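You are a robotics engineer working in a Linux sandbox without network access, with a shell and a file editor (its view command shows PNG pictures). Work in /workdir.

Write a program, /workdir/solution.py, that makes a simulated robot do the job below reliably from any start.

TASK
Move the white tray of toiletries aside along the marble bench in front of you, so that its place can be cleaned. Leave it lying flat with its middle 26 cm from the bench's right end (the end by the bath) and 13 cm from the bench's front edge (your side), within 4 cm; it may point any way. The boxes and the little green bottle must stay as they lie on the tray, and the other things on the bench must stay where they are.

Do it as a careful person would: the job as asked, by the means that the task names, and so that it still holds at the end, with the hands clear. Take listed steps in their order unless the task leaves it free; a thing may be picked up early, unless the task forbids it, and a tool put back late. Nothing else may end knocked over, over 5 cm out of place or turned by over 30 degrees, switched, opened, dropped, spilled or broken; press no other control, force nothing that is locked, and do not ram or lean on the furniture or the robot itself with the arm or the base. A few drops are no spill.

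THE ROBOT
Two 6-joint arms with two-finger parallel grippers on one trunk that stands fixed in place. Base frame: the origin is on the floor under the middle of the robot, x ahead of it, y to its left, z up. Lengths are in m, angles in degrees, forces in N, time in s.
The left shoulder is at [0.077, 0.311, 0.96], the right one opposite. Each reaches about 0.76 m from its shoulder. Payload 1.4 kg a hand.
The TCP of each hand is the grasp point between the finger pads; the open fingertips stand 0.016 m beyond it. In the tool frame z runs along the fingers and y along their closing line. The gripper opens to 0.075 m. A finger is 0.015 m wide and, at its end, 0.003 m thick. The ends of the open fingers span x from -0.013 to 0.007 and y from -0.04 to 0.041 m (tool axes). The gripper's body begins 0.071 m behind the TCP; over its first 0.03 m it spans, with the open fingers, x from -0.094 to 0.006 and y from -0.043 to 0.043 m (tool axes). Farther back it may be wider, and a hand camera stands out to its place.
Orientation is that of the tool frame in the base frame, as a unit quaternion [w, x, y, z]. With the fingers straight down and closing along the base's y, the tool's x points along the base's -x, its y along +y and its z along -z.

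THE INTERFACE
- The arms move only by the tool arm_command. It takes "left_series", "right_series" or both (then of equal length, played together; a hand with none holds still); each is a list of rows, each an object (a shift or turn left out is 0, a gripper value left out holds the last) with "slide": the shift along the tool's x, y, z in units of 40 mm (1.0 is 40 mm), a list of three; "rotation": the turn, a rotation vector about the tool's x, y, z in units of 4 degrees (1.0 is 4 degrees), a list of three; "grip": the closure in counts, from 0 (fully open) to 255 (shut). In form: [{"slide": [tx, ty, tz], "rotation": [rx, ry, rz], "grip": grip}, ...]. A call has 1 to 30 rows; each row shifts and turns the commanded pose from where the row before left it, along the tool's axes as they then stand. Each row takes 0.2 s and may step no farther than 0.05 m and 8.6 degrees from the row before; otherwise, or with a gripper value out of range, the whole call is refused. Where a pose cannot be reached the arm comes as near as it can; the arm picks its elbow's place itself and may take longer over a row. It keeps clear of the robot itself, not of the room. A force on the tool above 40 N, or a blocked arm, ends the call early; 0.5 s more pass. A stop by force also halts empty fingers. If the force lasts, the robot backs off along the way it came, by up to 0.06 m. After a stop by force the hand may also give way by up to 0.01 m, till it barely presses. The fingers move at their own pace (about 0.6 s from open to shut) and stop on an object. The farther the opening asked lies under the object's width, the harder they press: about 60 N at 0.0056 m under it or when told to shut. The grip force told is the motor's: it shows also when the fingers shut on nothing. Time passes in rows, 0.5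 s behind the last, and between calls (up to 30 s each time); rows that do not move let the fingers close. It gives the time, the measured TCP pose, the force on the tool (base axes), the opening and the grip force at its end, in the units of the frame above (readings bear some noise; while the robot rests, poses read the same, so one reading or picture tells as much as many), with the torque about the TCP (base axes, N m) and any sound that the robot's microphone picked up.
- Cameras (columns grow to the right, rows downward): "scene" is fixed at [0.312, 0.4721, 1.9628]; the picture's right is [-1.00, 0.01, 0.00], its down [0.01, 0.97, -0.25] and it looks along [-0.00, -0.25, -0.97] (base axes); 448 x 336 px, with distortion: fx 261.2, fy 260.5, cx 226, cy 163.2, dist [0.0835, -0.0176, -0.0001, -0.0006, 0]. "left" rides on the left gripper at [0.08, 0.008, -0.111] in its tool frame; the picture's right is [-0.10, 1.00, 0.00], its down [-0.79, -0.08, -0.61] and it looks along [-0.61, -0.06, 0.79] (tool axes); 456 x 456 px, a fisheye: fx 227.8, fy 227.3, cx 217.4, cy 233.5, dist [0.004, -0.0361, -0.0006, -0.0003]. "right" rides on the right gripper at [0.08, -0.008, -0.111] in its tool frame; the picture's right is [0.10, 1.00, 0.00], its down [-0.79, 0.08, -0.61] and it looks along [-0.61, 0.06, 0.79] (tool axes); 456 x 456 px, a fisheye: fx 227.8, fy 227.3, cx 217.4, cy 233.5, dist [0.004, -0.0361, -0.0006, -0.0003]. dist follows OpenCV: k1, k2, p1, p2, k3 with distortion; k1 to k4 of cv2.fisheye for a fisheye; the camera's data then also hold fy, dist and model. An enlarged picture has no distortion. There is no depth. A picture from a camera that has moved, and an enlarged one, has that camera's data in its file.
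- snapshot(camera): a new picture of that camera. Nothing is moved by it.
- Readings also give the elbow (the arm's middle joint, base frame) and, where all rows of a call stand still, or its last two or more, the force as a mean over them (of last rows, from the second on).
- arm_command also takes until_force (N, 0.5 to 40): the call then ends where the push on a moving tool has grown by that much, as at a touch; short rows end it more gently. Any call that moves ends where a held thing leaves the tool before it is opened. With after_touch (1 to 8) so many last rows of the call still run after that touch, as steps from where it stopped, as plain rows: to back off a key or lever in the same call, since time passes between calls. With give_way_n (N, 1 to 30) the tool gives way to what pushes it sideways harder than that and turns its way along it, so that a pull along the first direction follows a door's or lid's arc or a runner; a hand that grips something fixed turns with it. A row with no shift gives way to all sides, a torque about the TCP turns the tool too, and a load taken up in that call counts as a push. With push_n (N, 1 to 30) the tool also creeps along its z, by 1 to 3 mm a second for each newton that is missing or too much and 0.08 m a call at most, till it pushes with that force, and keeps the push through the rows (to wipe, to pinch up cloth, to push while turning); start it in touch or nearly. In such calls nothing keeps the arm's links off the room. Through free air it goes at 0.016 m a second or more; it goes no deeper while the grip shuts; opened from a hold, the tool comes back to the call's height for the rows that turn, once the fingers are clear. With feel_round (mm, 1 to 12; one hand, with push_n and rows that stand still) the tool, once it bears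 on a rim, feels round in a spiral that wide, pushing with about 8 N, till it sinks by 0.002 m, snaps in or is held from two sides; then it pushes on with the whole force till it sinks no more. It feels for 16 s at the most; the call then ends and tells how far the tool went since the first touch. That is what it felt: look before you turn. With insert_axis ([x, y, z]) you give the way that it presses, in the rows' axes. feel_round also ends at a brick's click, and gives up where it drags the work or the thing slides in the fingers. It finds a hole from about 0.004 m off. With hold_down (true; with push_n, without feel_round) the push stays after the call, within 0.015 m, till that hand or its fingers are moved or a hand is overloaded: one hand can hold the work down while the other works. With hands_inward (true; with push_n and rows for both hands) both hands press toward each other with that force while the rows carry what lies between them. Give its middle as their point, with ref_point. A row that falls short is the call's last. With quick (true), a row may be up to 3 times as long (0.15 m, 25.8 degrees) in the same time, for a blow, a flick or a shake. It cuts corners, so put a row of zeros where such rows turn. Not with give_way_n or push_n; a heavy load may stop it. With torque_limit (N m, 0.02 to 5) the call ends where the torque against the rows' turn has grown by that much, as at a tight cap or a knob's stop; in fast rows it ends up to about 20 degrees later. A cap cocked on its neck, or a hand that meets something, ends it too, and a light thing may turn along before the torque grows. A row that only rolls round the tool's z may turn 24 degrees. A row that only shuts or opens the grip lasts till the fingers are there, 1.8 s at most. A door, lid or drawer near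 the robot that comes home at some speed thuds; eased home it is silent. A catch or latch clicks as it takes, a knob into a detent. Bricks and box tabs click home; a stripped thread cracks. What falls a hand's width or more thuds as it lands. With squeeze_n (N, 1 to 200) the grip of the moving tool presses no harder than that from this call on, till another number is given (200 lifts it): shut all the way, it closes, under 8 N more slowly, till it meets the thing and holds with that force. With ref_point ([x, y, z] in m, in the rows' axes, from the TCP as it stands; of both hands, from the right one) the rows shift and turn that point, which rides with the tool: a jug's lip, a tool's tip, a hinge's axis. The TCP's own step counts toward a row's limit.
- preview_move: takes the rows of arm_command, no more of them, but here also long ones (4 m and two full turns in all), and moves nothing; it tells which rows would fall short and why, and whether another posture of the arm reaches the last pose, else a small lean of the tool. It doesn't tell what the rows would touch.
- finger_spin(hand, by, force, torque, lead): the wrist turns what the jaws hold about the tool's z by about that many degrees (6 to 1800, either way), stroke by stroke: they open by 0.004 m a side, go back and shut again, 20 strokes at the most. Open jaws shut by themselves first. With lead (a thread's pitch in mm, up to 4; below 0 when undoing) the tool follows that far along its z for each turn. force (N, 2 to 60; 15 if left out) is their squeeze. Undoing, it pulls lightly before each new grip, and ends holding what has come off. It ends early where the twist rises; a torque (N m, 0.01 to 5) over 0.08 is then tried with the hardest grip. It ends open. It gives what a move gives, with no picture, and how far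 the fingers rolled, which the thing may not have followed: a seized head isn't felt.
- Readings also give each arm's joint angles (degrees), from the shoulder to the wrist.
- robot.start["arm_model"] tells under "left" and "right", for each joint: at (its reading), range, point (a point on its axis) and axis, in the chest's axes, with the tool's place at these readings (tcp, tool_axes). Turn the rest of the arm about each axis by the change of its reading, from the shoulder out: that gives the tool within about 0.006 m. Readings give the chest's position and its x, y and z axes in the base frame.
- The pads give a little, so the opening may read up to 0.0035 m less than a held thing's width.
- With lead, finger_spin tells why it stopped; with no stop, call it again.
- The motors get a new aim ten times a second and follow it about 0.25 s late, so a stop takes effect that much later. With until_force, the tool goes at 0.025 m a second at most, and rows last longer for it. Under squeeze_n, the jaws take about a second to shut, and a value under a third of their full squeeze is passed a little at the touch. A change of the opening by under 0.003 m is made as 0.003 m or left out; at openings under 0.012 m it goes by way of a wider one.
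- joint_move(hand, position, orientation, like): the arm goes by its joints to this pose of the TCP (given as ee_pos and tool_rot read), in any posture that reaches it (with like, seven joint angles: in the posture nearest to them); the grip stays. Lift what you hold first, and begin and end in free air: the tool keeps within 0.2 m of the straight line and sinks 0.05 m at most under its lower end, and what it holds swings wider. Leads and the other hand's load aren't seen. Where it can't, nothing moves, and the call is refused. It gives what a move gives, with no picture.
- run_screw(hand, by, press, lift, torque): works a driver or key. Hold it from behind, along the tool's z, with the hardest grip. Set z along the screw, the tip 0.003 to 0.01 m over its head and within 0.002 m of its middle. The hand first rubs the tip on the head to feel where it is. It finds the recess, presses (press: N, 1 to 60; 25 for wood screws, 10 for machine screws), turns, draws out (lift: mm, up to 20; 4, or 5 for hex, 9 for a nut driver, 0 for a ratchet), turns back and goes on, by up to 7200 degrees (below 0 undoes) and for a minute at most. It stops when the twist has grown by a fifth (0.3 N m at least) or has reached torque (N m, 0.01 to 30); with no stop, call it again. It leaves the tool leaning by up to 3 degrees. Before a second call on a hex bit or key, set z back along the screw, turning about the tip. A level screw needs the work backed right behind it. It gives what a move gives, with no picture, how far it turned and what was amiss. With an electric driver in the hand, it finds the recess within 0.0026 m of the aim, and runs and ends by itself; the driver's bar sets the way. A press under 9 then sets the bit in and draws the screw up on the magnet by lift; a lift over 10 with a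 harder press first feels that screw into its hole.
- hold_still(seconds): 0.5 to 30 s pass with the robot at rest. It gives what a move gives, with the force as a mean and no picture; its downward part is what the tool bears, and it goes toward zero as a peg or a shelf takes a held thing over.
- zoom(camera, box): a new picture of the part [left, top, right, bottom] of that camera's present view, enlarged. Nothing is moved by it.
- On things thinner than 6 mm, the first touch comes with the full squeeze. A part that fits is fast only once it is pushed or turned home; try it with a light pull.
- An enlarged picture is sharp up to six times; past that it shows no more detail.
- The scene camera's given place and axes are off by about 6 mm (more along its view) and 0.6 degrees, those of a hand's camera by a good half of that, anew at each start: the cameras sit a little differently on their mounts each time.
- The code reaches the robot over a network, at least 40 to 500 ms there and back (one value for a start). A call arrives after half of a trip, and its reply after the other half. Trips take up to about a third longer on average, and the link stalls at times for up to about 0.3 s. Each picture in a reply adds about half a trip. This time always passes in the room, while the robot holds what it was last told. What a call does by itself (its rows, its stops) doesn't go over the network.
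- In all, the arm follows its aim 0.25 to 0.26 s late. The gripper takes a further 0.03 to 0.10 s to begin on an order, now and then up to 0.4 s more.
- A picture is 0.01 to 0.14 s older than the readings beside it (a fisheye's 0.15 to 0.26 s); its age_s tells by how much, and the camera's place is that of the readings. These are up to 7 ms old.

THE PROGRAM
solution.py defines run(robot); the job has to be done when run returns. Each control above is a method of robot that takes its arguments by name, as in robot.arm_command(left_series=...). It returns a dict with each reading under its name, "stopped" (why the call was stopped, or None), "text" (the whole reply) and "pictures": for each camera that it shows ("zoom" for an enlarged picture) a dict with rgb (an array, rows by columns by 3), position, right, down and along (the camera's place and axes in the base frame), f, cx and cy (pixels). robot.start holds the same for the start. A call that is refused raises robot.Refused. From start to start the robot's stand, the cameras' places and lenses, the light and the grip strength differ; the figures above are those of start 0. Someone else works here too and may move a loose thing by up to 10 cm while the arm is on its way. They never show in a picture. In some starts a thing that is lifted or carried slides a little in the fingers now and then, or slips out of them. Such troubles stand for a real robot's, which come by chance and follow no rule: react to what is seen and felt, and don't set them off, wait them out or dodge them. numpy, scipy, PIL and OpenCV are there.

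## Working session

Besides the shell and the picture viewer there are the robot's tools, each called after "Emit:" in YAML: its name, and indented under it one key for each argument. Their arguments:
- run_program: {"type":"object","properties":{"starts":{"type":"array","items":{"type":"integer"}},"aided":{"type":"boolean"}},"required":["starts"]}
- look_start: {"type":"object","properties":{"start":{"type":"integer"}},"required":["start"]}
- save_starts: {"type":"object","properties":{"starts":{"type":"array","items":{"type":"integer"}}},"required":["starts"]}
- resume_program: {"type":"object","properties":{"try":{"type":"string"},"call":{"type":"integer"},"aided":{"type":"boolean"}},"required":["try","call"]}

Start 0 reads:
t: 0.0
left_ee_pos: [0.2598, 0.4679, 0.9777]
left_tool_rot: [-0.001, -0.002, 1.0, 0.007]
left_ft_force: [-0.5, 0.5, -0.1]
left_torque: [-0.02, 0.02, -0.03]
left_width: 0.075
left_grip_force: 0.0
left_joint angles: [-34.2, 4.9, 0.0, 100.1, 74.7, 90.7, -34.0]
left_elbow: [0.0951, 0.324, 1.223]
right_ee_pos: [0.3044, -0.1344, 1.0025]
right_tool_rot: [-0.001, -0.002, 1.0, 0.003]
right_ft_force: [-0.8, -0.2, -0.4]
right_torque: [-0.01, 0.02, 0.02]
right_width: 0.075
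right_grip_force: 0.1
right_joint angles: [29.7, 13.5, 0.0, 84.3, 82.2, 89.7, 29.5]
right_elbow: [0.1311, -0.26, 1.217]
chest position: [0.0, -0.0001, 0.9598]
chest axes: [[1.0, -0.0002, 0.0], [0.0002, 1.0, 0.0], [0.0, 0.0, 1.0]]
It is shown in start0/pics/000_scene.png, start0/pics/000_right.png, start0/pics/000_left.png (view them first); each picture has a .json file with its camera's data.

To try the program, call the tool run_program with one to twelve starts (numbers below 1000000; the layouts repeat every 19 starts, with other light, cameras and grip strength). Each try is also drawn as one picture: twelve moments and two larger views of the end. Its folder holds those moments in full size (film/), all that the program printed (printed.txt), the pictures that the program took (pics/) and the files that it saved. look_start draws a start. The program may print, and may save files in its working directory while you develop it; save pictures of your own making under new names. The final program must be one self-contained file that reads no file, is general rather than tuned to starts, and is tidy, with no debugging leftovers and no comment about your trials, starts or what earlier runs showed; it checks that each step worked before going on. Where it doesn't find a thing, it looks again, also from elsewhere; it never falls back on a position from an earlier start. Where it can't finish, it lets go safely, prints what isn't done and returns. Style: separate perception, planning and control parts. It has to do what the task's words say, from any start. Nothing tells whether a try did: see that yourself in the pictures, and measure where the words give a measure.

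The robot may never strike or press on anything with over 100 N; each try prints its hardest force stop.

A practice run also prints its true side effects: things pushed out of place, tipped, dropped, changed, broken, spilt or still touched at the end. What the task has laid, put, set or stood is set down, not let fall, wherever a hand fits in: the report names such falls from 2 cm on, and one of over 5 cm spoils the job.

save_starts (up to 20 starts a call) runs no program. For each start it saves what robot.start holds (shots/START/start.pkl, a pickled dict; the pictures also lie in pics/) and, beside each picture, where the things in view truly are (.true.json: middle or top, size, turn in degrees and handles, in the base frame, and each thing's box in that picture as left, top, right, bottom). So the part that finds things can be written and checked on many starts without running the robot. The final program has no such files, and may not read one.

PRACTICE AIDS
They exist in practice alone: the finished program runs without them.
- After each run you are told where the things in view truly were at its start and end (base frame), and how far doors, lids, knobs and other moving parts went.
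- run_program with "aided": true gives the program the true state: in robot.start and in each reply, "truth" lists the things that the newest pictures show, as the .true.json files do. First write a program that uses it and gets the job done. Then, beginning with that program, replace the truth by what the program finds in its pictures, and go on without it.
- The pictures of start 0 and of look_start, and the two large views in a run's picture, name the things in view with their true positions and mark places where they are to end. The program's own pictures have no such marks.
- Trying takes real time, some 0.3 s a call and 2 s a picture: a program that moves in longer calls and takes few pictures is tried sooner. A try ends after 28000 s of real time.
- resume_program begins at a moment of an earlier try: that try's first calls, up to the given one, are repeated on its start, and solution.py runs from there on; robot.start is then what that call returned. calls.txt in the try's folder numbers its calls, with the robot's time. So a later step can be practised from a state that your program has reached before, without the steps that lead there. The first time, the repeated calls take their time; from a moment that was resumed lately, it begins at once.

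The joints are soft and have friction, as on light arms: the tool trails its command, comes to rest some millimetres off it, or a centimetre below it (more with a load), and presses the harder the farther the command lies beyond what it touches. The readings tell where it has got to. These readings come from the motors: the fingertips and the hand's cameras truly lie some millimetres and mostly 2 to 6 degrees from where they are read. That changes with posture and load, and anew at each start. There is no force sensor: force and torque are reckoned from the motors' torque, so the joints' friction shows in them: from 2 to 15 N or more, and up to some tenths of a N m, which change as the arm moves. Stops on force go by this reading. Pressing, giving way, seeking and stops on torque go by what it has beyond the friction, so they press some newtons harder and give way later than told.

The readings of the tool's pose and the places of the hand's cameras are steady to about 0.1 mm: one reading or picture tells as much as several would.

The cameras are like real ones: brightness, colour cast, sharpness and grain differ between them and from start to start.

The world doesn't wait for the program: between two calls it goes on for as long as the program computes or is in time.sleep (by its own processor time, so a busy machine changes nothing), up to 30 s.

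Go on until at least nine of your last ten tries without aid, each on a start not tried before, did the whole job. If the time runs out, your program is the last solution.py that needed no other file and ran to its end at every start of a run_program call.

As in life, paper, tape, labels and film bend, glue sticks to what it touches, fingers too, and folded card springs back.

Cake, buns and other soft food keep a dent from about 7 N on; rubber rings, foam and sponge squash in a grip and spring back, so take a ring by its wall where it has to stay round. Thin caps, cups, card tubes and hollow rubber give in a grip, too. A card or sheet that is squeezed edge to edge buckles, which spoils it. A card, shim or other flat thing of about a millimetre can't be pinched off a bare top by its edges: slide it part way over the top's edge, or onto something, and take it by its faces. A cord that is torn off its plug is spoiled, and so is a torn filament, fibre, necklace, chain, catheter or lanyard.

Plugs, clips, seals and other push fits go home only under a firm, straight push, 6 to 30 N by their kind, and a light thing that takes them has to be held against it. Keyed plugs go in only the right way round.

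```bash
cd /workdir; ls -laR . | head -50; cat start0/pics/*.json; nproc; python3 -c "import cv2, scipy, numpy; print(cv2.__version__, scipy.__version__, numpy.__version__)"
```

```text
.:
total 16
drwxr-xr-x  4 agent agent 4096 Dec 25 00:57 .
drwxr-xr-x 22 root  root  4096 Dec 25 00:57 ..
drwxr-xr-x  2 agent agent 4096 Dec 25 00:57 pics
drwxr-xr-x  3 agent agent 4096 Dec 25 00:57 start0

./pics:
total 8
drwxr-xr-x 2 agent agent 4096 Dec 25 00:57 .
drwxr-xr-x 4 agent agent 4096 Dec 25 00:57 ..

./start0:
total 12
drwxr-xr-x 3 agent agent 4096 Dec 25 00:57 .
drwxr-xr-x 4 agent agent 4096 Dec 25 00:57 ..
drwxr-xr-x 2 agent agent 4096 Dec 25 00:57 pics

./start0/pics:
total 784
drwxr-xr-x 2 agent agent   4096 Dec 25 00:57 .
drwxr-xr-x 3 agent agent   4096 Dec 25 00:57 ..
-rw-r--r-- 1 agent agent    274 Jan  1  1970 000_left.json
-rw-r--r-- 1 agent agent 292258 Jan  1  1970 000_left.png
-rw-r--r-- 1 agent agent    273 Jan  1  1970 000_right.json
-rw-r--r-- 1 agent agent 276902 Jan  1  1970 000_right.png
-rw-r--r-- 1 agent agent    276 Jan  1  1970 000_scene.json
-rw-r--r-- 1 agent agent 207139 Jan  1  1970 000_scene.png
{"position": [0.179, 0.4745, 1.0891], "right": [0.0931, 0.9956, 0.013], "down": [0.7868, -0.0816, 0.6118], "along": [0.6102, -0.0467, -0.7909], "f": 227.8, "cx": 217.4, "cy": 233.5, "fy": 227.3, "dist": [0.004, -0.0361, -0.0006, -0.0003], "model": "fisheye", "age_s": 0.175}{"position": [0.2236, -0.143, 1.1136], "right": [-0.1008, 0.9949, 0.0043], "down": [0.7872, 0.0772, 0.6118], "along": [0.6084, 0.0651, -0.791], "f": 227.8, "cx": 217.4, "cy": 233.5, "fy": 227.3, "dist": [0.004, -0.0361, -0.0006, -0.0003], "model": "fisheye", "age_s": 0.17}{"position": [0.312, 0.4721, 1.9628], "right": [-0.9999, 0.0149, 0.0], "down": [0.0144, 0.9689, -0.2471], "along": [-0.0037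, -0.2471, -0.969], "f": 261.2, "cx": 226.0, "cy": 163.2, "fy": 260.5, "dist": [0.0835, -0.0176, -0.0001, -0.0006, 0], "model": "radial", "age_s": 0.046}2
4.12.0 1.16.1 2.3.5
```

View /workdir/start0/pics/000_scene.png

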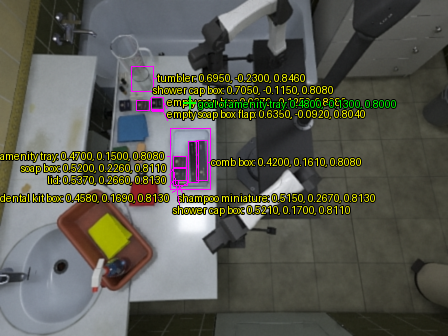

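View /workdir/start0/pics/000_right.png

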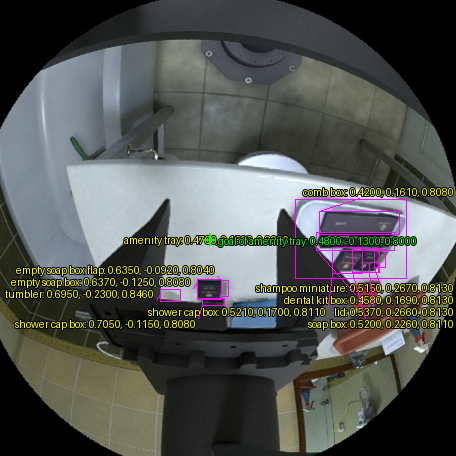

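View /workdir/start0/pics/000_left.png

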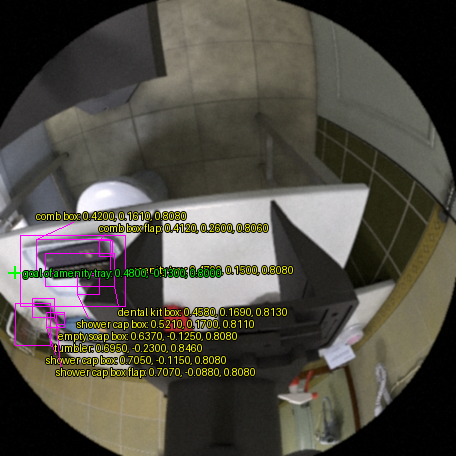

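Emit:
save_starts:
  starts: [0,1,2,3,4,5,6,7,8,9,10,11,12,13,14,15,16,17,18]

```text
shots/0: start.pkl, pics/000_scene.true.json, pics/000_right.true.json, pics/000_left.true.json
shots/1: start.pkl, pics/000_scene.true.json, pics/000_right.true.json, pics/000_left.true.json
shots/2: start.pkl, pics/000_scene.true.json, pics/000_right.true.json, pics/000_left.true.json
shots/3: start.pkl, pics/000_scene.true.json, pics/000_right.true.json, pics/000_left.true.json
shots/4: start.pkl, pics/000_scene.true.json, pics/000_right.true.json, pics/000_left.true.json
shots/5: start.pkl, pics/000_scene.true.json, pics/000_right.true.json, pics/000_left.true.json
shots/6: start.pkl, pics/000_scene.true.json, pics/000_right.true.json, pics/000_left.true.json
shots/7: start.pkl, pics/000_scene.true.json, pics/000_right.true.json, pics/000_left.true.json
shots/8: start.pkl, pics/000_scene.true.json, pics/000_right.true.json, pics/000_left.true.json
shots/9: start.pkl, pics/000_scene.true.json, pics/000_right.true.json, pics/000_left.true.json
shots/10: start.pkl, pics/000_scene.true.json, pics/000_right.true.json, pics/000_left.true.json
shots/11: start.pkl, pics/000_scene.true.json, pics/000_right.true.json, pics/000_left.true.json
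shots/12: start.pkl, pics/000_scene.true.json, pics/000_right.true.json, pics/000_left.true.json
shots/13: start.pkl, pics/000_scene.true.json, pics/000_right.true.json, pics/000_left.true.json
shots/14: start.pkl, pics/000_scene.true.json, pics/000_right.true.json, pics/000_left.true.json
shots/15: start.pkl, pics/000_scene.true.json, pics/000_right.true.json, pics/000_left.true.json
shots/16: start.pkl, pics/000_scene.true.json, pics/000_right.true.json, pics/000_left.true.json
shots/17: start.pkl, pics/000_scene.true.json, pics/000_right.true.json, pics/000_left.true.json
shots/18: start.pkl, pics/000_scene.true.json, pics/000_right.true.json, pics/000_left.true.json
```

```bash
cd /workdir; ls shots/0 shots/0/pics; cat shots/0/pics/000_scene.true.json; echo; python3 -c "
import pickle
d=pickle.load(open('shots/0/start.pkl','rb'))
for k,v in d.items():
    if k=='pictures':
        for c,p in v.items(): print(c,{a:(b if a!='rgb' else b.shape) for a,b in p.items()})
    else: print(k,repr(v))
"
```

```text
shots/0:
pics
start.pkl

shots/0/pics:
000_left.json
000_left.png
000_left.true.json
000_right.json
000_right.png
000_right.true.json
000_scene.json
000_scene.png
000_scene.true.json
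{"time_s": 0.0, "things": [{"name": "amenity tray", "centre": [0.47, 0.15, 0.808], "size": [0.284, 0.178, 0.016], "yaw": -90.0, "tilt": 0, "foot_top_z": [0.8, 0.816], "box": [170, 128, 210, 189]}, {"name": "front strip", "top": [0.478, 0.172, 0.8], "size": [1.11, 0.25], "yaw": -90.0}, {"name": "comb box flap", "centre": [0.412, 0.26, 0.806], "handles": [[0.412, 0.264, 0.808]], "moves": "turns", "axis": [-1.0, -0.07, 0.0], "pivot": [0.413, 0.256, 0.804], "now": 62.0, "shut_open": [0.0, 88.0]}, {"name": "shampoo miniature", "centre": [0.515, 0.267, 0.813], "size": [0.021, 0.021, 0.054], "yaw": -90.0, "tilt": 90, "foot_top_z": [0.802, 0.825], "box": [178, 180, 187, 185]}, {"name": "comb box", "centre": [0.42, 0.161, 0.808], "size": [0.19, 0.04, 0.011], "yaw": -86.0, "tilt": 0, "foot_top_z": [0.803, 0.814], "box": [196, 140, 207, 180]}, {"name": "dental kit box", "centre": [0.458, 0.169, 0.813], "size": [0.19, 0.03, 0.02], "yaw": -86.0, "tilt": 0, "foot_top_z": [0.803, 0.823], "box": [188, 141, 198, 182]}, {"name": "empty soap box", "centre": [0.637, -0.125, 0.808], "size": [0.052, 0.053, 0.016], "yaw": -87.0, "tilt": 0, "foot_top_z": [0.8, 0.816], "box": [151, 97, 163, 110]}, {"name": "lid", "centre": [0.537, 0.266, 0.813], "size": [0.021, 0.021, 0.016], "yaw": -90.0, "tilt": 90, "foot_top_z": [0.802, 0.825], "box": [173, 180, 178, 185]}, {"name": "empty soap box flap", "centre": [0.635, -0.092, 0.804], "handles": [[0.635, -0.087, 0.807]], "moves": "turns", "axis": [-1.0, -0.05, 0.0], "pivot": [0.636, -0.099, 0.801], "now": 62.0, "shut_open": [0.0, 88.0], "box": [152, 109, 163, 111]}, {"name": "soap box", "centre": [0.52, 0.226, 0.811], "size": [0.052, 0.053, 0.016], "yaw": -95.0, "tilt": 0, "foot_top_z": [0.803, 0.819], "box": [173, 167, 186, 180]}, {"name": "shower cap box",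 "centre": [0.521, 0.17, 0.811], "size": [0.052, 0.053, 0.016], "yaw": -95.0, "tilt": 0, "foot_top_z": [0.803, 0.819], "box": [173, 156, 186, 168]}, {"name": "tumbler", "centre": [0.695, -0.23, 0.846], "size": [0.08, 0.078, 0.092], "yaw": -90.0, "tilt": 0, "foot_top_z": [0.8, 0.892], "box": [131, 66, 153, 91]}, {"name": "shower cap box", "centre": [0.705, -0.115, 0.808], "size": [0.052, 0.053, 0.016], "yaw": -94.0, "tilt": 0, "foot_top_z": [0.8, 0.816], "box": [136, 100, 149, 110]}, {"name": "shower cap box flap", "centre": [0.707, -0.088, 0.808], "handles": [[0.707, -0.088, 0.815]], "moves": "turns", "axis": [-1.0, 0.07, 0.0], "pivot": [0.707, -0.089, 0.801], "now": 0.0, "shut_open": [0.0, 88.0]}]}
stopped None
text 't: 0.0\nleft_ee_pos: [0.2598, 0.4679, 0.9777]\nleft_tool_rot: [-0.001, -0.002, 1.0, 0.007]\nleft_ft_force: [-0.5, 0.5, -0.1]\nleft_torque: [-0.02, 0.02, -0.03]\nleft_width: 0.075\nleft_grip_force: 0.0\nleft_joint angles: [-34.2, 4.9, 0.0, 100.1, 74.7, 90.7, -34.0]\nleft_elbow: [0.0951, 0.324, 1.223]\nright_ee_pos: [0.3044, -0.1344, 1.0025]\nright_tool_rot: [-0.001, -0.002, 1.0, 0.003]\nright_ft_force: [-0.8, -0.2, -0.4]\nright_torque: [-0.01, 0.02, 0.02]\nright_width: 0.075\nright_grip_force: 0.1\nright_joint angles: [29.7, 13.5, 0.0, 84.3, 82.2, 89.7, 29.5]\nright_elbow: [0.1311, -0.26, 1.217]\nchest position: [0.0, -0.0001, 0.9598]\nchest axes: [[1.0, -0.0002, 0.0], [0.0002, 1.0, 0.0], [0.0, 0.0, 1.0]]'
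t 0.0
left_ee_pos [0.2598, 0.4679, 0.9777]
left_tool_rot [-0.001, -0.002, 1.0, 0.007]
left_ft_force [-0.5, 0.5, -0.1]
left_torque [-0.02, 0.02, -0.03]
left_width 0.075
left_grip_force 0.0
left_joint angles [-34.2, 4.9, 0.0, 100.1, 74.7, 90.7, -34.0]
left_elbow [0.0951, 0.324, 1.223]
right_ee_pos [0.3044, -0.1344, 1.0025]
right_tool_rot [-0.001, -0.002, 1.0, 0.003]
right_ft_force [-0.8, -0.2, -0.4]
right_torque [-0.01, 0.02, 0.02]
right_width 0.075
right_grip_force 0.1
right_joint angles [29.7, 13.5, 0.0, 84.3, 82.2, 89.7, 29.5]
right_elbow [0.1311, -0.26, 1.217]
chest position [0.0, -0.0001, 0.9598]
chest axes [[1.0, -0.0002, 0.0], [0.0002, 1.0, 0.0], [0.0, 0.0, 1.0]]
scene {'position': array([0.312 , 0.4721, 1.9628]), 'right': array([-0.9999,  0.0149,  0.    ]), 'down': array([ 0.0144,  0.9689, -0.2471]), 'along': array([-0.0037, -0.2471, -0.969 ]), 'f': 261.2, 'cx': 226.0, 'cy': 163.2, 'fy': 260.5, 'dist': array([ 0.0835, -0.0176, -0.0001, -0.0006,  0.    ]), 'model': 'radial', 'age_s': 0.046, 'rgb': (336, 448, 3)}
right {'position': array([ 0.2236, -0.143 ,  1.1136]), 'right': array([-0.1008,  0.9949,  0.0043]), 'down': array([0.7872, 0.0772, 0.6118]), 'along': array([ 0.6084,  0.0651, -0.791 ]), 'f': 227.8, 'cx': 217.4, 'cy': 233.5, 'fy': 227.3, 'dist': array([ 0.004 , -0.0361, -0.0006, -0.0003]), 'model': 'fisheye', 'age_s': 0.17, 'rgb': (456, 456, 3)}
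left {'position': array([0.179 , 0.4745, 1.0891]), 'right': array([0.0931, 0.9956, 0.013 ]), 'down': array([ 0.7868, -0.0816,  0.6118]), 'along': array([ 0.6102, -0.0467, -0.7909]), 'f': 227.8, 'cx': 217.4, 'cy': 233.5, 'fy': 227.3, 'dist': array([ 0.004 , -0.0361, -0.0006, -0.0003]), 'model': 'fisheye', 'age_s': 0.175, 'rgb': (456, 456, 3)}
arm_model {'left': {'at': [-34.22, 4.86, 0.0, 100.07, 74.7, 90.67, -34.0], 'range': [[-148.0, 173.0], [-88.0, 118.0], [0.0, 0.0], [2.0, 175.0], [-88.0, 88.0], [2.0, 178.0], [-118.0, 118.0]], 'point': [[0.06, 0.3, -0.0409], [0.0766, 0.3112, 0.0], [0.0766, 0.3112, 0.0], [0.095, 0.3238, 0.2631], [0.3036, 0.4656, 0.2579], [0.3366, 0.4881, 0.1842], [0.3039, 0.4664, 0.1486]], 'axis': [[0.0, 0.0, -1.0], [-0.5624, 0.8269, 0.0], [0.0, 0.0, 0.0], [-0.5624, 0.8269, 0.0], [-0.5624, 0.8269, 0.0], [0.8269, 0.5624, 0.0065], [0.0012, -0.0134, 0.9999]], 'slides': [False, False, False, False, False, False, False], 'tcp': [0.2597, 0.468, 0.0177], 'tool_axes': [[-1.0, -0.0039, 0.0012], [-0.0039, 0.9999, 0.0134], [-0.0012, 0.0134, -0.9999]]}, 'right': {'at': [29.71, 13.49, 0.0, 84.34, 82.16, 89.7, 29.55], 'range': [[-148.0, 173.0], [-88.0, 118.0], [0.0, 0.0], [2.0, 175.0], [-88.0, 88.0], [2.0, 178.0], [-118.0, 118.0]], 'point': [[0.06, -0.3, -0.0409], [0.0774, -0.2901, 0.0], [0.0774, -0.2901, 0.0], [0.1309, -0.2595, 0.2567], [0.3488, -0.1352, 0.2828], [0.3831, -0.1156, 0.2088], [0.3487, -0.135, 0.1735]], 'axis': [[0.0, 0.0, 1.0], [-0.4956, 0.8685, 0.0], [0.0, 0.0, 0.0], [-0.4956, 0.8685, 0.0], [-0.4956, 0.8685, 0.0], [-0.8685, -0.4956, -0.0001], [-0.0025, 0.0047, -1.0]], 'slides': [False, False, False, False, False, False, False], 'tcp': [0.3044, -0.1346, 0.0426], 'tool_axes': [[-1.0, -0.0029, 0.0025], [-0.0029, 1.0, 0.0047], [-0.0025, 0.0047, -1.0]]}}
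```

```bash
cd /workdir; mkdir -p dev; cat > dev/mont.py <<'E'
import pickle,cv2,numpy as np
ims=[pickle.load(open(f'shots/{i}/start.pkl','rb'))['pictures']['scene']['rgb'] for i in range(19)]
for k in range(0,19,12):
    s=[cv2.putText(np.ascontiguousarray(im.copy()),str(k+j),(5,20),0,0.7,(255,255,0),2) for j,im in enumerate(ims[k:k+12])]
    while len(s)%4: s.append(np.zeros_like(s[0]))
    m=np.vstack([np.hstack(s[r:r+4]) for r in range(0,len(s),4)])
    cv2.imwrite(f'dev/m{k}.png',m[...,::-1])
cv2.imwrite('dev/s0.png',cv2.resize(ims[0],None,fx=3,fy=3,interpolation=cv2.INTER_CUBIC)[...,::-1])
E
python3 dev/mont.py
```

```text
(no output)
```

View /workdir/dev/m0.png

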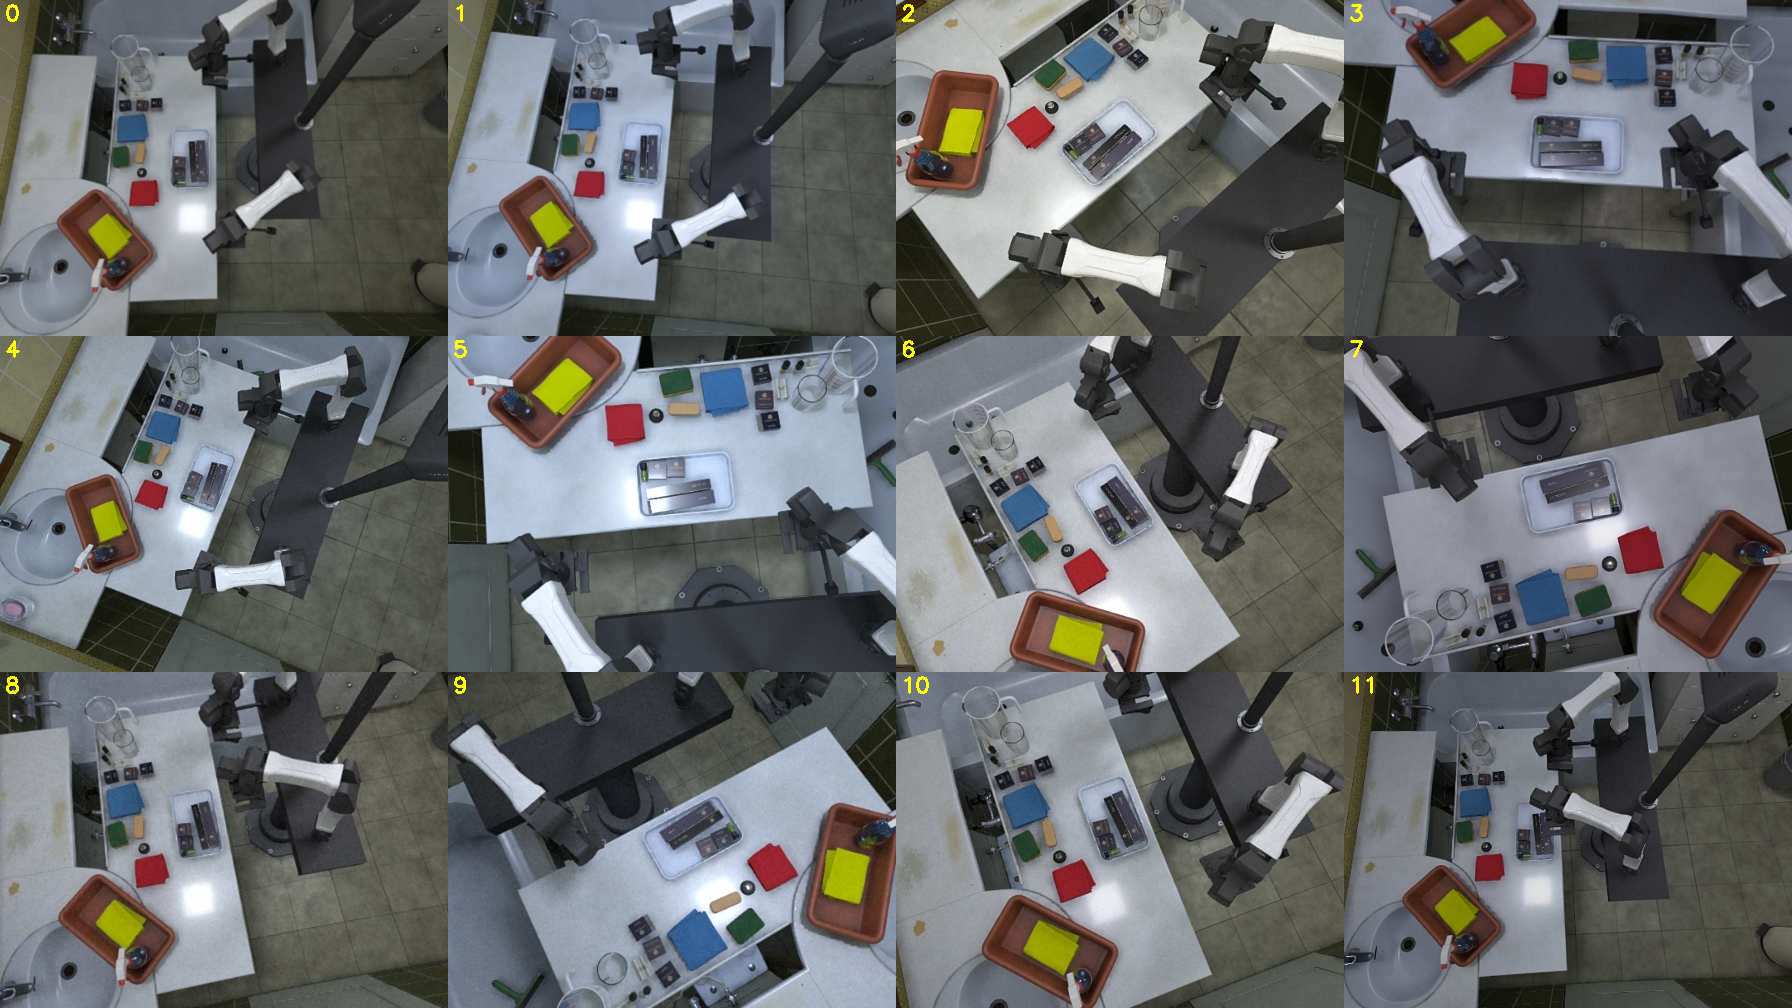

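View /workdir/dev/m12.png

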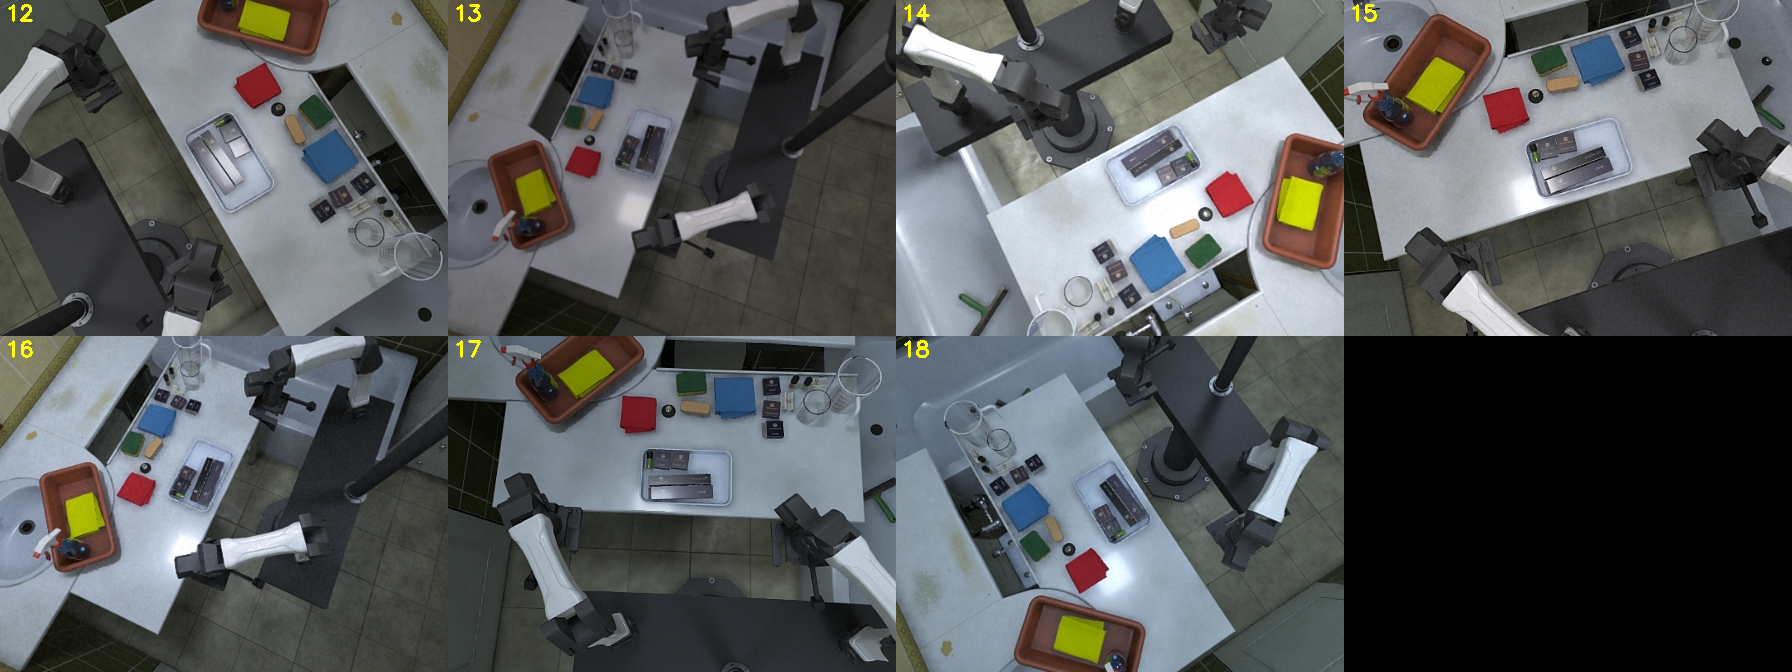

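View /workdir/dev/s0.png

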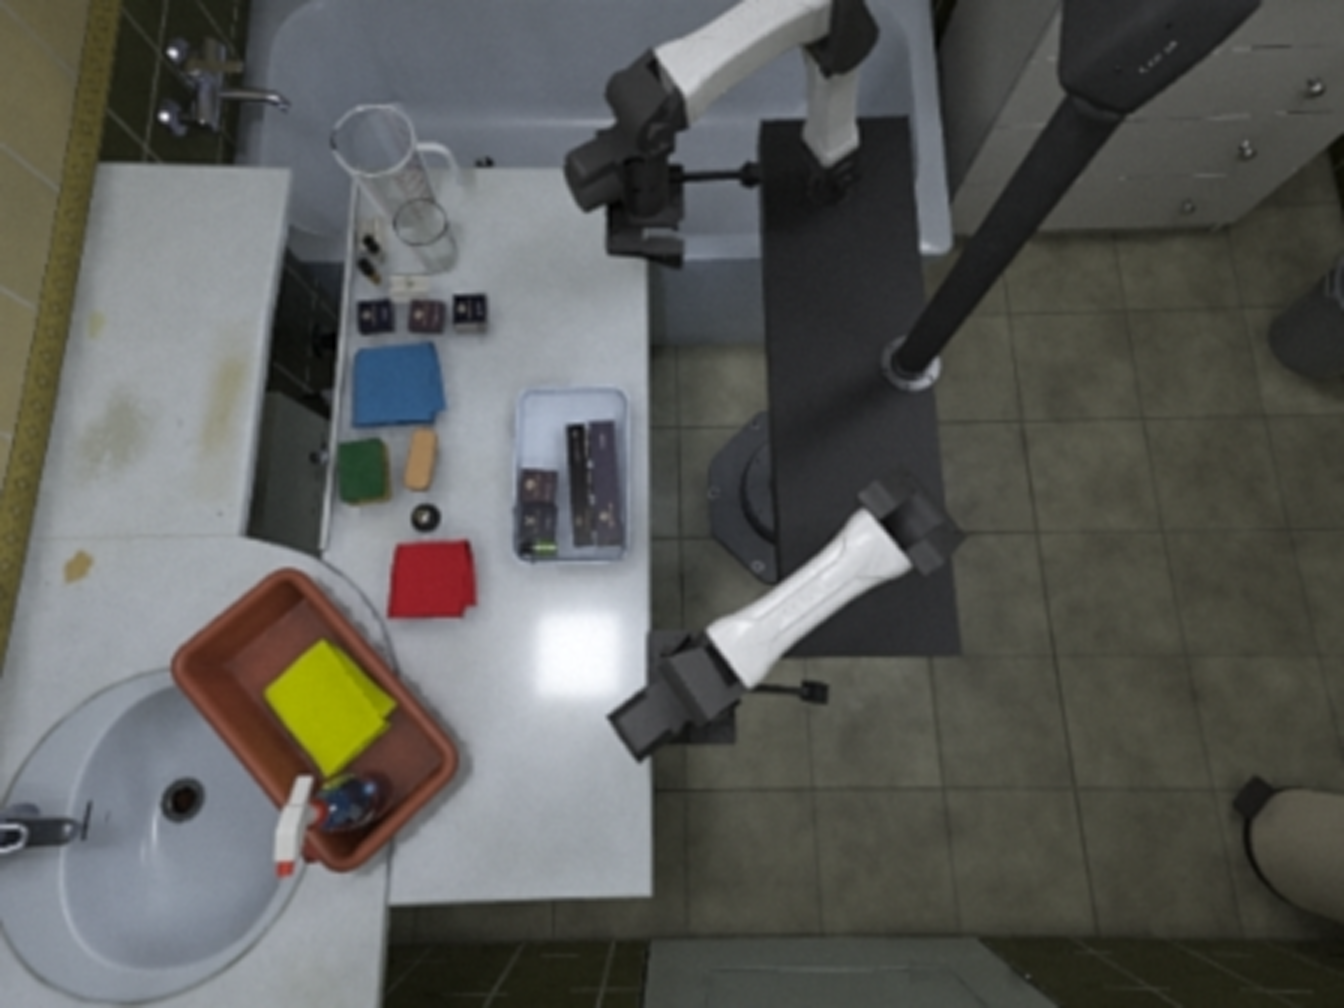

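```bash
cd /workdir; cat > dev/tr.py <<'E'
import pickle,json,numpy as np
for i in range(19):
    d=pickle.load(open(f'shots/{i}/start.pkl','rb'))
    T=json.load(open(f'shots/{i}/pics/000_scene.true.json'))['things']
    p=d['pictures']['scene']
    print(i,'cam',p['position'],'f',p['f'],p['rgb'].shape,'L',d['left_ee_pos'],'R',d['right_ee_pos'],'chest',d['chest position'])
    for t in T:
        if t['name'] in('amenity tray','front strip'): print('    ',{k:v for k,v in t.items() if k not in('box',)})
    print('     ',[ (t['name'][:8],t['centre'][:2],t.get('yaw')) for t in T if t['name'] in('comb box','dental kit box','shampoo miniature','soap box','empty soap box')])
E
python3 dev/tr.py
```

```text
0 cam [0.312  0.4721 1.9628] f 261.2 (336, 448, 3) L [0.2598, 0.4679, 0.9777] R [0.3044, -0.1344, 1.0025] chest [0.0, -0.0001, 0.9598]
     {'name': 'amenity tray', 'centre': [0.47, 0.15, 0.808], 'size': [0.284, 0.178, 0.016], 'yaw': -90.0, 'tilt': 0, 'foot_top_z': [0.8, 0.816]}
     {'name': 'front strip', 'top': [0.478, 0.172, 0.8], 'size': [1.11, 0.25], 'yaw': -90.0}
      [('shampoo ', [0.515, 0.267], -90.0), ('comb box', [0.42, 0.161], -86.0), ('dental k', [0.458, 0.169], -86.0), ('empty so', [0.637, -0.125], -87.0), ('soap box', [0.52, 0.226], -95.0)]
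1 cam [0.2902 0.4216 1.9612] f 272.7 (336, 448, 3) L [0.2772, 0.4474, 0.9787] R [0.3345, -0.2099, 0.9796] chest [0.0001, 0.0, 0.96]
     {'name': 'amenity tray', 'centre': [0.47, 0.1, 0.808], 'size': [0.284, 0.178, 0.016], 'yaw': -90.0, 'tilt': 0, 'foot_top_z': [0.8, 0.816]}
     {'name': 'front strip', 'top': [0.478, 0.122, 0.8], 'size': [1.11, 0.25], 'yaw': -90.0}
      [('empty so', [0.637, -0.175], -87.0), ('shampoo ', [0.515, 0.217], -90.0), ('comb box', [0.42, 0.111], -86.0), ('dental k', [0.458, 0.119], -86.0), ('soap box', [0.52, 0.176], -95.0)]
2 cam [0.1659 0.413  1.9443] f 372.7 (336, 448, 3) L [0.2594, 0.4673, 0.9787] R [0.3074, -0.1276, 1.0069] chest [0.0, 0.0001, 0.96]
     {'name': 'amenity tray', 'centre': [0.52, 0.15, 0.808], 'size': [0.284, 0.178, 0.016], 'yaw': -90.0, 'tilt': 0, 'foot_top_z': [0.8, 0.816]}
     {'name': 'front strip', 'top': [0.528, 0.172, 0.8], 'size': [1.11, 0.25], 'yaw': -90.0}
      [('comb box', [0.47, 0.161], -86.0), ('shampoo ', [0.565, 0.266], -90.0), ('dental k', [0.508, 0.169], -86.0), ('empty so', [0.687, -0.125], -87.0), ('soap box', [0.57, 0.226], -95.0)]
3 cam [0.1069 0.1611 1.9656] f 388.3 (336, 448, 3) L [0.2574, 0.4647, 1.0054] R [0.3097, -0.1253, 0.979] chest [-0.0002, 0.0001, 0.9598]
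     {'name': 'amenity tray', 'centre': [0.47, 0.15, 0.808], 'size': [0.284, 0.178, 0.016], 'yaw': -90.0, 'tilt': 0, 'foot_top_z': [0.8, 0.816]}
     {'name': 'front strip', 'top': [0.478, 0.172, 0.8], 'size': [1.11, 0.25], 'yaw': -90.0}
      [('comb box', [0.42, 0.161], -86.0), ('dental k', [0.458, 0.169], -86.0), ('empty so', [0.637, -0.125], -87.0), ('shampoo ', [0.515, 0.267], -90.0), ('soap box', [0.52, 0.226], -95.0)]
4 cam [0.3051 0.2971 1.9918] f 270.4 (336, 448, 3) L [0.2768, 0.447, 0.9777] R [0.2935, -0.157, 0.9795] chest [-0.0, -0.0002, 0.9598]
     {'name': 'amenity tray', 'centre': [0.47, 0.1, 0.808], 'size': [0.284, 0.178, 0.016], 'yaw': -90.0, 'tilt': 0, 'foot_top_z': [0.8, 0.816]}
     {'name': 'front strip', 'top': [0.478, 0.122, 0.8], 'size': [1.11, 0.25], 'yaw': -90.0}
      [('comb box', [0.42, 0.111], -86.0), ('dental k', [0.458, 0.119], -86.0), ('shampoo ', [0.515, 0.217], -90.0), ('empty so', [0.637, -0.175], -87.0), ('soap box', [0.52, 0.176], -95.0)]
5 cam [0.3363 0.1983 2.006 ] f 402.1 (336, 448, 3) L [0.26, 0.4677, 0.9786] R [0.3098, -0.1214, 0.9792] chest [0.0002, -0.0002, 0.9598]
     {'name': 'amenity tray', 'centre': [0.52, 0.15, 0.808], 'size': [0.284, 0.178, 0.016], 'yaw': -90.0, 'tilt': 0, 'foot_top_z': [0.8, 0.816]}
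     {'name': 'front strip', 'top': [0.528, 0.172, 0.8], 'size': [1.11, 0.25], 'yaw': -90.0}
      [('comb box', [0.47, 0.161], -86.0), ('dental k', [0.508, 0.169], -86.0), ('shampoo ', [0.565, 0.266], -90.0), ('empty so', [0.687, -0.125], -87.0), ('soap box', [0.57, 0.226], -95.0)]
6 cam [0.7124 0.6278 2.2513] f 436.1 (336, 448, 3) L [0.2598, 0.4682, 0.9776] R [0.3157, -0.1059, 0.9798] chest [0.0001, 0.0001, 0.96]
     {'name': 'amenity tray', 'centre': [0.47, 0.15, 0.808], 'size': [0.284, 0.178, 0.016], 'yaw': -90.0, 'tilt': 0, 'foot_top_z': [0.8, 0.816]}
     {'name': 'front strip', 'top': [0.478, 0.173, 0.8], 'size': [1.11, 0.25], 'yaw': -90.0}
      [('comb box', [0.419, 0.161], -86.0), ('dental k', [0.457, 0.169], -86.0), ('shampoo ', [0.515, 0.267], -90.0), ('empty so', [0.637, -0.125], -87.0), ('soap box', [0.519, 0.226], -95.0)]
7 cam [0.538  0.086  2.0037] f 403.4 (336, 448, 3) L [0.2746, 0.4444, 0.9766] R [0.2961, -0.1562, 0.9793] chest [0.0001, -0.0001, 0.9599]
     {'name': 'amenity tray', 'centre': [0.47, 0.1, 0.808], 'size': [0.284, 0.178, 0.016], 'yaw': -90.0, 'tilt': 0, 'foot_top_z': [0.8, 0.816]}
     {'name': 'front strip', 'top': [0.478, 0.122, 0.8], 'size': [1.11, 0.25], 'yaw': -90.0}
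      [('comb box', [0.42, 0.111], -86.0), ('dental k', [0.458, 0.119], -86.0), ('shampoo ', [0.515, 0.217], -90.0), ('empty so', [0.637, -0.175], -87.0), ('soap box', [0.52, 0.176], -95.0)]
8 cam [0.457  0.5199 1.9524] f 294.1 (336, 448, 3) L [0.29, 0.1641, 1.0151] R [0.31, -0.124, 0.9796] chest [-0.0002, -0.0001, 0.9599]
     {'name': 'amenity tray', 'centre': [0.52, 0.15, 0.808], 'size': [0.284, 0.178, 0.016], 'yaw': -90.0, 'tilt': 0, 'foot_top_z': [0.8, 0.816]}
     {'name': 'front strip', 'top': [0.528, 0.172, 0.8], 'size': [1.11, 0.25], 'yaw': -90.0}
      [('comb box', [0.47, 0.161], -86.0), ('dental k', [0.508, 0.169], -86.0), ('soap box', [0.57, 0.226], -95.0), ('shampoo ', [0.565, 0.266], -90.0), ('empty so', [0.687, -0.125], -87.0)]
9 cam [ 0.7144 -0.1018  1.9422] f 371.2 (336, 448, 3) L [0.2749, 0.4444, 1.0114] R [0.3386, -0.2009, 0.9793] chest [0.0002, -0.0001, 0.96]
     {'name': 'amenity tray', 'centre': [0.47, 0.1, 0.808], 'size': [0.284, 0.178, 0.016], 'yaw': -90.0, 'tilt': 0, 'foot_top_z': [0.8, 0.816]}
     {'name': 'front strip', 'top': [0.478, 0.122, 0.8], 'size': [1.11, 0.25], 'yaw': -90.0}
      [('empty so', [0.637, -0.175], -87.0), ('comb box', [0.42, 0.111], -86.0), ('dental k', [0.458, 0.119], -86.0), ('shampoo ', [0.515, 0.217], -90.0), ('soap box', [0.52, 0.176], -95.0)]
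10 cam [0.6079 0.4573 1.9631] f 338.5 (336, 448, 3) L [0.26, 0.4664, 0.9778] R [0.3034, -0.135, 0.9797] chest [0.0001, -0.0001, 0.9601]
     {'name': 'amenity tray', 'centre': [0.52, 0.15, 0.808], 'size': [0.284, 0.178, 0.016], 'yaw': -90.0, 'tilt': 0, 'foot_top_z': [0.8, 0.816]}
     {'name': 'front strip', 'top': [0.528, 0.172, 0.8], 'size': [1.11, 0.25], 'yaw': -90.0}
      [('comb box', [0.47, 0.161], -86.0), ('shampoo ', [0.565, 0.266], -90.0), ('dental k', [0.508, 0.169], -86.0), ('empty so', [0.687, -0.125], -87.0), ('soap box', [0.57, 0.226], -95.0)]
11 cam [0.3216 0.4203 1.9649] f 259.9 (336, 448, 3) L [0.3051, 0.1321, 1.0055] R [0.2988, -0.1417, 0.9791] chest [-0.0001, 0.0, 0.9601]
     {'name': 'amenity tray', 'centre': [0.47, 0.1, 0.808], 'size': [0.284, 0.178, 0.016], 'yaw': -90.0, 'tilt': 0, 'foot_top_z': [0.8, 0.816]}
     {'name': 'front strip', 'top': [0.478, 0.122, 0.8], 'size': [1.11, 0.25], 'yaw': -90.0}
      [('comb box', [0.42, 0.111], -86.0), ('dental k', [0.458, 0.119], -86.0), ('soap box', [0.52, 0.176], -95.0), ('shampoo ', [0.515, 0.217], -90.0), ('empty so', [0.637, -0.175], -87.0)]
12 cam [ 0.4042 -0.0193  1.9952] f 390.5 (336, 448, 3) L [0.2607, 0.4659, 0.9785] R [0.2569, -0.088, 1.0292] chest [-0.0, -0.0001, 0.9599]
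     {'name': 'amenity tray', 'centre': [0.52, 0.15, 0.808], 'size': [0.284, 0.178, 0.016], 'yaw': -90.0, 'tilt': 0, 'foot_top_z': [0.8, 0.816]}
     {'name': 'front strip', 'top': [0.528, 0.172, 0.8], 'size': [1.11, 0.25], 'yaw': -90.0}
      [('shampoo ', [0.565, 0.266], -90.0), ('comb box', [0.47, 0.161], -86.0), ('dental k', [0.508, 0.169], -86.0), ('soap box', [0.57, 0.226], -95.0)]
13 cam [0.274  0.4831 1.9499] f 289.9 (336, 448, 3) L [0.2611, 0.468, 0.9785] R [0.3049, -0.1329, 0.9795] chest [0.0, 0.0, 0.9601]
     {'name': 'amenity tray', 'centre': [0.52, 0.15, 0.808], 'size': [0.284, 0.178, 0.016], 'yaw': -90.0, 'tilt': 0, 'foot_top_z': [0.8, 0.816]}
     {'name': 'front strip', 'top': [0.528, 0.172, 0.8], 'size': [1.11, 0.25], 'yaw': -90.0}
      [('comb box', [0.47, 0.161], -86.0), ('shampoo ', [0.565, 0.266], -90.0), ('dental k', [0.508, 0.169], -86.0), ('empty so', [0.687, -0.125], -87.0), ('soap box', [0.57, 0.226], -95.0)]
14 cam [ 0.6962 -0.0637  1.9587] f 360.5 (336, 448, 3) L [0.2611, 0.4687, 0.9778] R [0.2575, -0.0915, 1.0188] chest [-0.0001, -0.0001, 0.9599]
     {'name': 'amenity tray', 'centre': [0.52, 0.15, 0.808], 'size': [0.284, 0.178, 0.016], 'yaw': -90.0, 'tilt': 0, 'foot_top_z': [0.8, 0.816]}
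     {'name': 'front strip', 'top': [0.528, 0.172, 0.8], 'size': [1.11, 0.25], 'yaw': -90.0}
      [('comb box', [0.47, 0.161], -86.0), ('shampoo ', [0.565, 0.266], -90.0), ('dental k', [0.508, 0.169], -86.0), ('soap box', [0.57, 0.226], -95.0)]
15 cam [0.2627 0.2552 1.9929] f 422.1 (336, 448, 3) L [0.2609, 0.4683, 1.0229] R [0.3041, -0.1358, 0.9795] chest [0.0001, 0.0001, 0.9602]
     {'name': 'amenity tray', 'centre': [0.52, 0.15, 0.808], 'size': [0.284, 0.178, 0.016], 'yaw': -90.0, 'tilt': 0, 'foot_top_z': [0.8, 0.816]}
     {'name': 'front strip', 'top': [0.528, 0.172, 0.8], 'size': [1.11, 0.25], 'yaw': -90.0}
      [('comb box', [0.47, 0.161], -86.0), ('dental k', [0.508, 0.169], -86.0), ('empty so', [0.687, -0.125], -87.0), ('shampoo ', [0.565, 0.266], -90.0)]
16 cam [0.2374 0.5261 1.9276] f 297.6 (336, 448, 3) L [0.2596, 0.4655, 0.9792] R [0.3188, -0.0992, 0.9794] chest [-0.0, -0.0, 0.9599]
     {'name': 'amenity tray', 'centre': [0.52, 0.15, 0.808], 'size': [0.284, 0.178, 0.016], 'yaw': -90.0, 'tilt': 0, 'foot_top_z': [0.8, 0.816]}
     {'name': 'front strip', 'top': [0.528, 0.172, 0.8], 'size': [1.11, 0.25], 'yaw': -90.0}
      [('comb box', [0.47, 0.161], -86.0), ('dental k', [0.508, 0.169], -86.0), ('shampoo ', [0.565, 0.266], -90.0), ('empty so', [0.687, -0.125], -87.0), ('soap box', [0.57, 0.226], -95.0)]
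17 cam [0.2032 0.1716 1.9849] f 391.1 (336, 448, 3) L [0.2606, 0.4679, 1.0195] R [0.2517, -0.1084, 1.0241] chest [0.0001, -0.0, 0.9599]
     {'name': 'amenity tray', 'centre': [0.52, 0.15, 0.808], 'size': [0.284, 0.178, 0.016], 'yaw': -90.0, 'tilt': 0, 'foot_top_z': [0.8, 0.816]}
     {'name': 'front strip', 'top': [0.528, 0.172, 0.8], 'size': [1.11, 0.25], 'yaw': -90.0}
      [('comb box', [0.47, 0.161], -86.0), ('shampoo ', [0.565, 0.266], -90.0), ('dental k', [0.508, 0.169], -86.0), ('soap box', [0.57, 0.226], -95.0)]
18 cam [0.6185 0.374  1.9815] f 332.8 (336, 448, 3) L [0.259, 0.4664, 0.9784] R [0.2647, -0.0774, 1.0296] chest [0.0001, 0.0001, 0.9602]
     {'name': 'amenity tray', 'centre': [0.52, 0.15, 0.808], 'size': [0.284, 0.178, 0.016], 'yaw': -90.0, 'tilt': 0, 'foot_top_z': [0.8, 0.816]}
     {'name': 'front strip', 'top': [0.528, 0.172, 0.8], 'size': [1.11, 0.25], 'yaw': -90.0}
      [('comb box', [0.47, 0.161], -86.0), ('shampoo ', [0.565, 0.266], -90.0), ('dental k', [0.508, 0.169], -86.0), ('soap box', [0.57, 0.226], -95.0)]
```

Emit:
look_start:
  start: 5

```text
t: 0.0
left_ee_pos: [0.26, 0.4677, 0.9786]
left_tool_rot: [-0.001, -0.001, 1.0, 0.005]
left_ft_force: [0.1, 0.5, -0.5]
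left_torque: [-0.04, 0.03, -0.03]
left_width: 0.075
left_grip_force: 0.1
left_joint angles: [-34.2, 5.0, 0.0, 99.7, 75.0, 90.5, -34.1]
left_elbow: [0.095, 0.324, 1.223]
right_ee_pos: [0.3098, -0.1214, 0.9792]
right_tool_rot: [-0.001, -0.001, 1.0, 0.002]
right_ft_force: [-1.1, -0.3, -0.3]
right_torque: [0.01, 0.0, 0.0]
right_width: 0.075
right_grip_force: 0.0
right_joint angles: [31.2, 15.8, 0.0, 86.8, 77.4, 89.8, 31.1]
right_elbow: [0.138, -0.2521, 1.214]
chest position: [0.0002, -0.0002, 0.9598]
chest axes: [[1.0, -0.0002, 0.0], [0.0002, 1.0, 0.0], [0.0, 0.0, 1.0]]
pictures: runs/002_start5/pics/000_scene.png, runs/002_start5/pics/000_right.png, runs/002_start5/pics/000_left.png
```

```bash
cd /workdir; python3 -c "
import cv2
a=cv2.imread('runs/002_start5/pics/000_scene.png'); cv2.imwrite('dev/t.png',cv2.resize(a,None,fx=3,fy=3,interpolation=cv2.INTER_CUBIC))"; cat shots/5/pics/000_right.true.json | python3 -m json.tool --compact | head -c 1500
```

```text
{"time_s":0.0,"things":[{"name":"amenity tray","centre":[0.52,0.15,0.808],"size":[0.284,0.178,0.016],"yaw":-90.0,"tilt":0,"foot_top_z":[0.8,0.816],"box":[262,231,394,302]},{"name":"front strip","top":[0.528,0.172,0.8],"size":[1.11,0.25],"yaw":-90.0},{"name":"comb box flap","centre":[0.462,0.26,0.806],"handles":[[0.462,0.264,0.808]],"moves":"turns","axis":[-1.0,-0.07,0.0],"pivot":[0.463,0.256,0.804],"now":62.0,"shut_open":[0.0,88.0]},{"name":"comb box","centre":[0.47,0.161,0.808],"size":[0.19,0.04,0.011],"yaw":-86.0,"tilt":0,"foot_top_z":[0.803,0.814],"box":[306,240,385,264]},{"name":"dental kit box","centre":[0.508,0.169,0.813],"size":[0.19,0.03,0.02],"yaw":-86.0,"tilt":0,"foot_top_z":[0.803,0.823],"box":[318,257,380,277]},{"name":"shampoo miniature","centre":[0.565,0.266,0.813],"size":[0.021,0.021,0.054],"yaw":-90.0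,"tilt":90,"foot_top_z":[0.802,0.825],"box":[358,274,370,289]},{"name":"empty soap box","centre":[0.687,-0.125,0.808],"size":[0.052,0.053,0.016],"yaw":-87.0,"tilt":0,"foot_top_z":[0.8,0.816],"box":[182,298,206,308]},{"name":"empty soap box flap","centre":[0.685,-0.092,0.804],"handles":[[0.685,-0.087,0.807]],"moves":"turns","axis":[-1.0,-0.05,0.0],"pivot":[0.686,-0.099,0.801],"now":62.0,"shut_open":[0.0,88.0],"box":[206,299,212,309]},{"name":"lid","centre":[0.587,0.266,0.813],"size":[0.021,0.021,0.016],"yaw":-90.0,"tilt":90,"foot_top_z":[0.802,0.825],"box":[353,286,362,294]},{"name":"shower cap box","centre":[0.571,0.17,0.811],"size":[0.052,0.053,0.016],"yaw":-95.0
```

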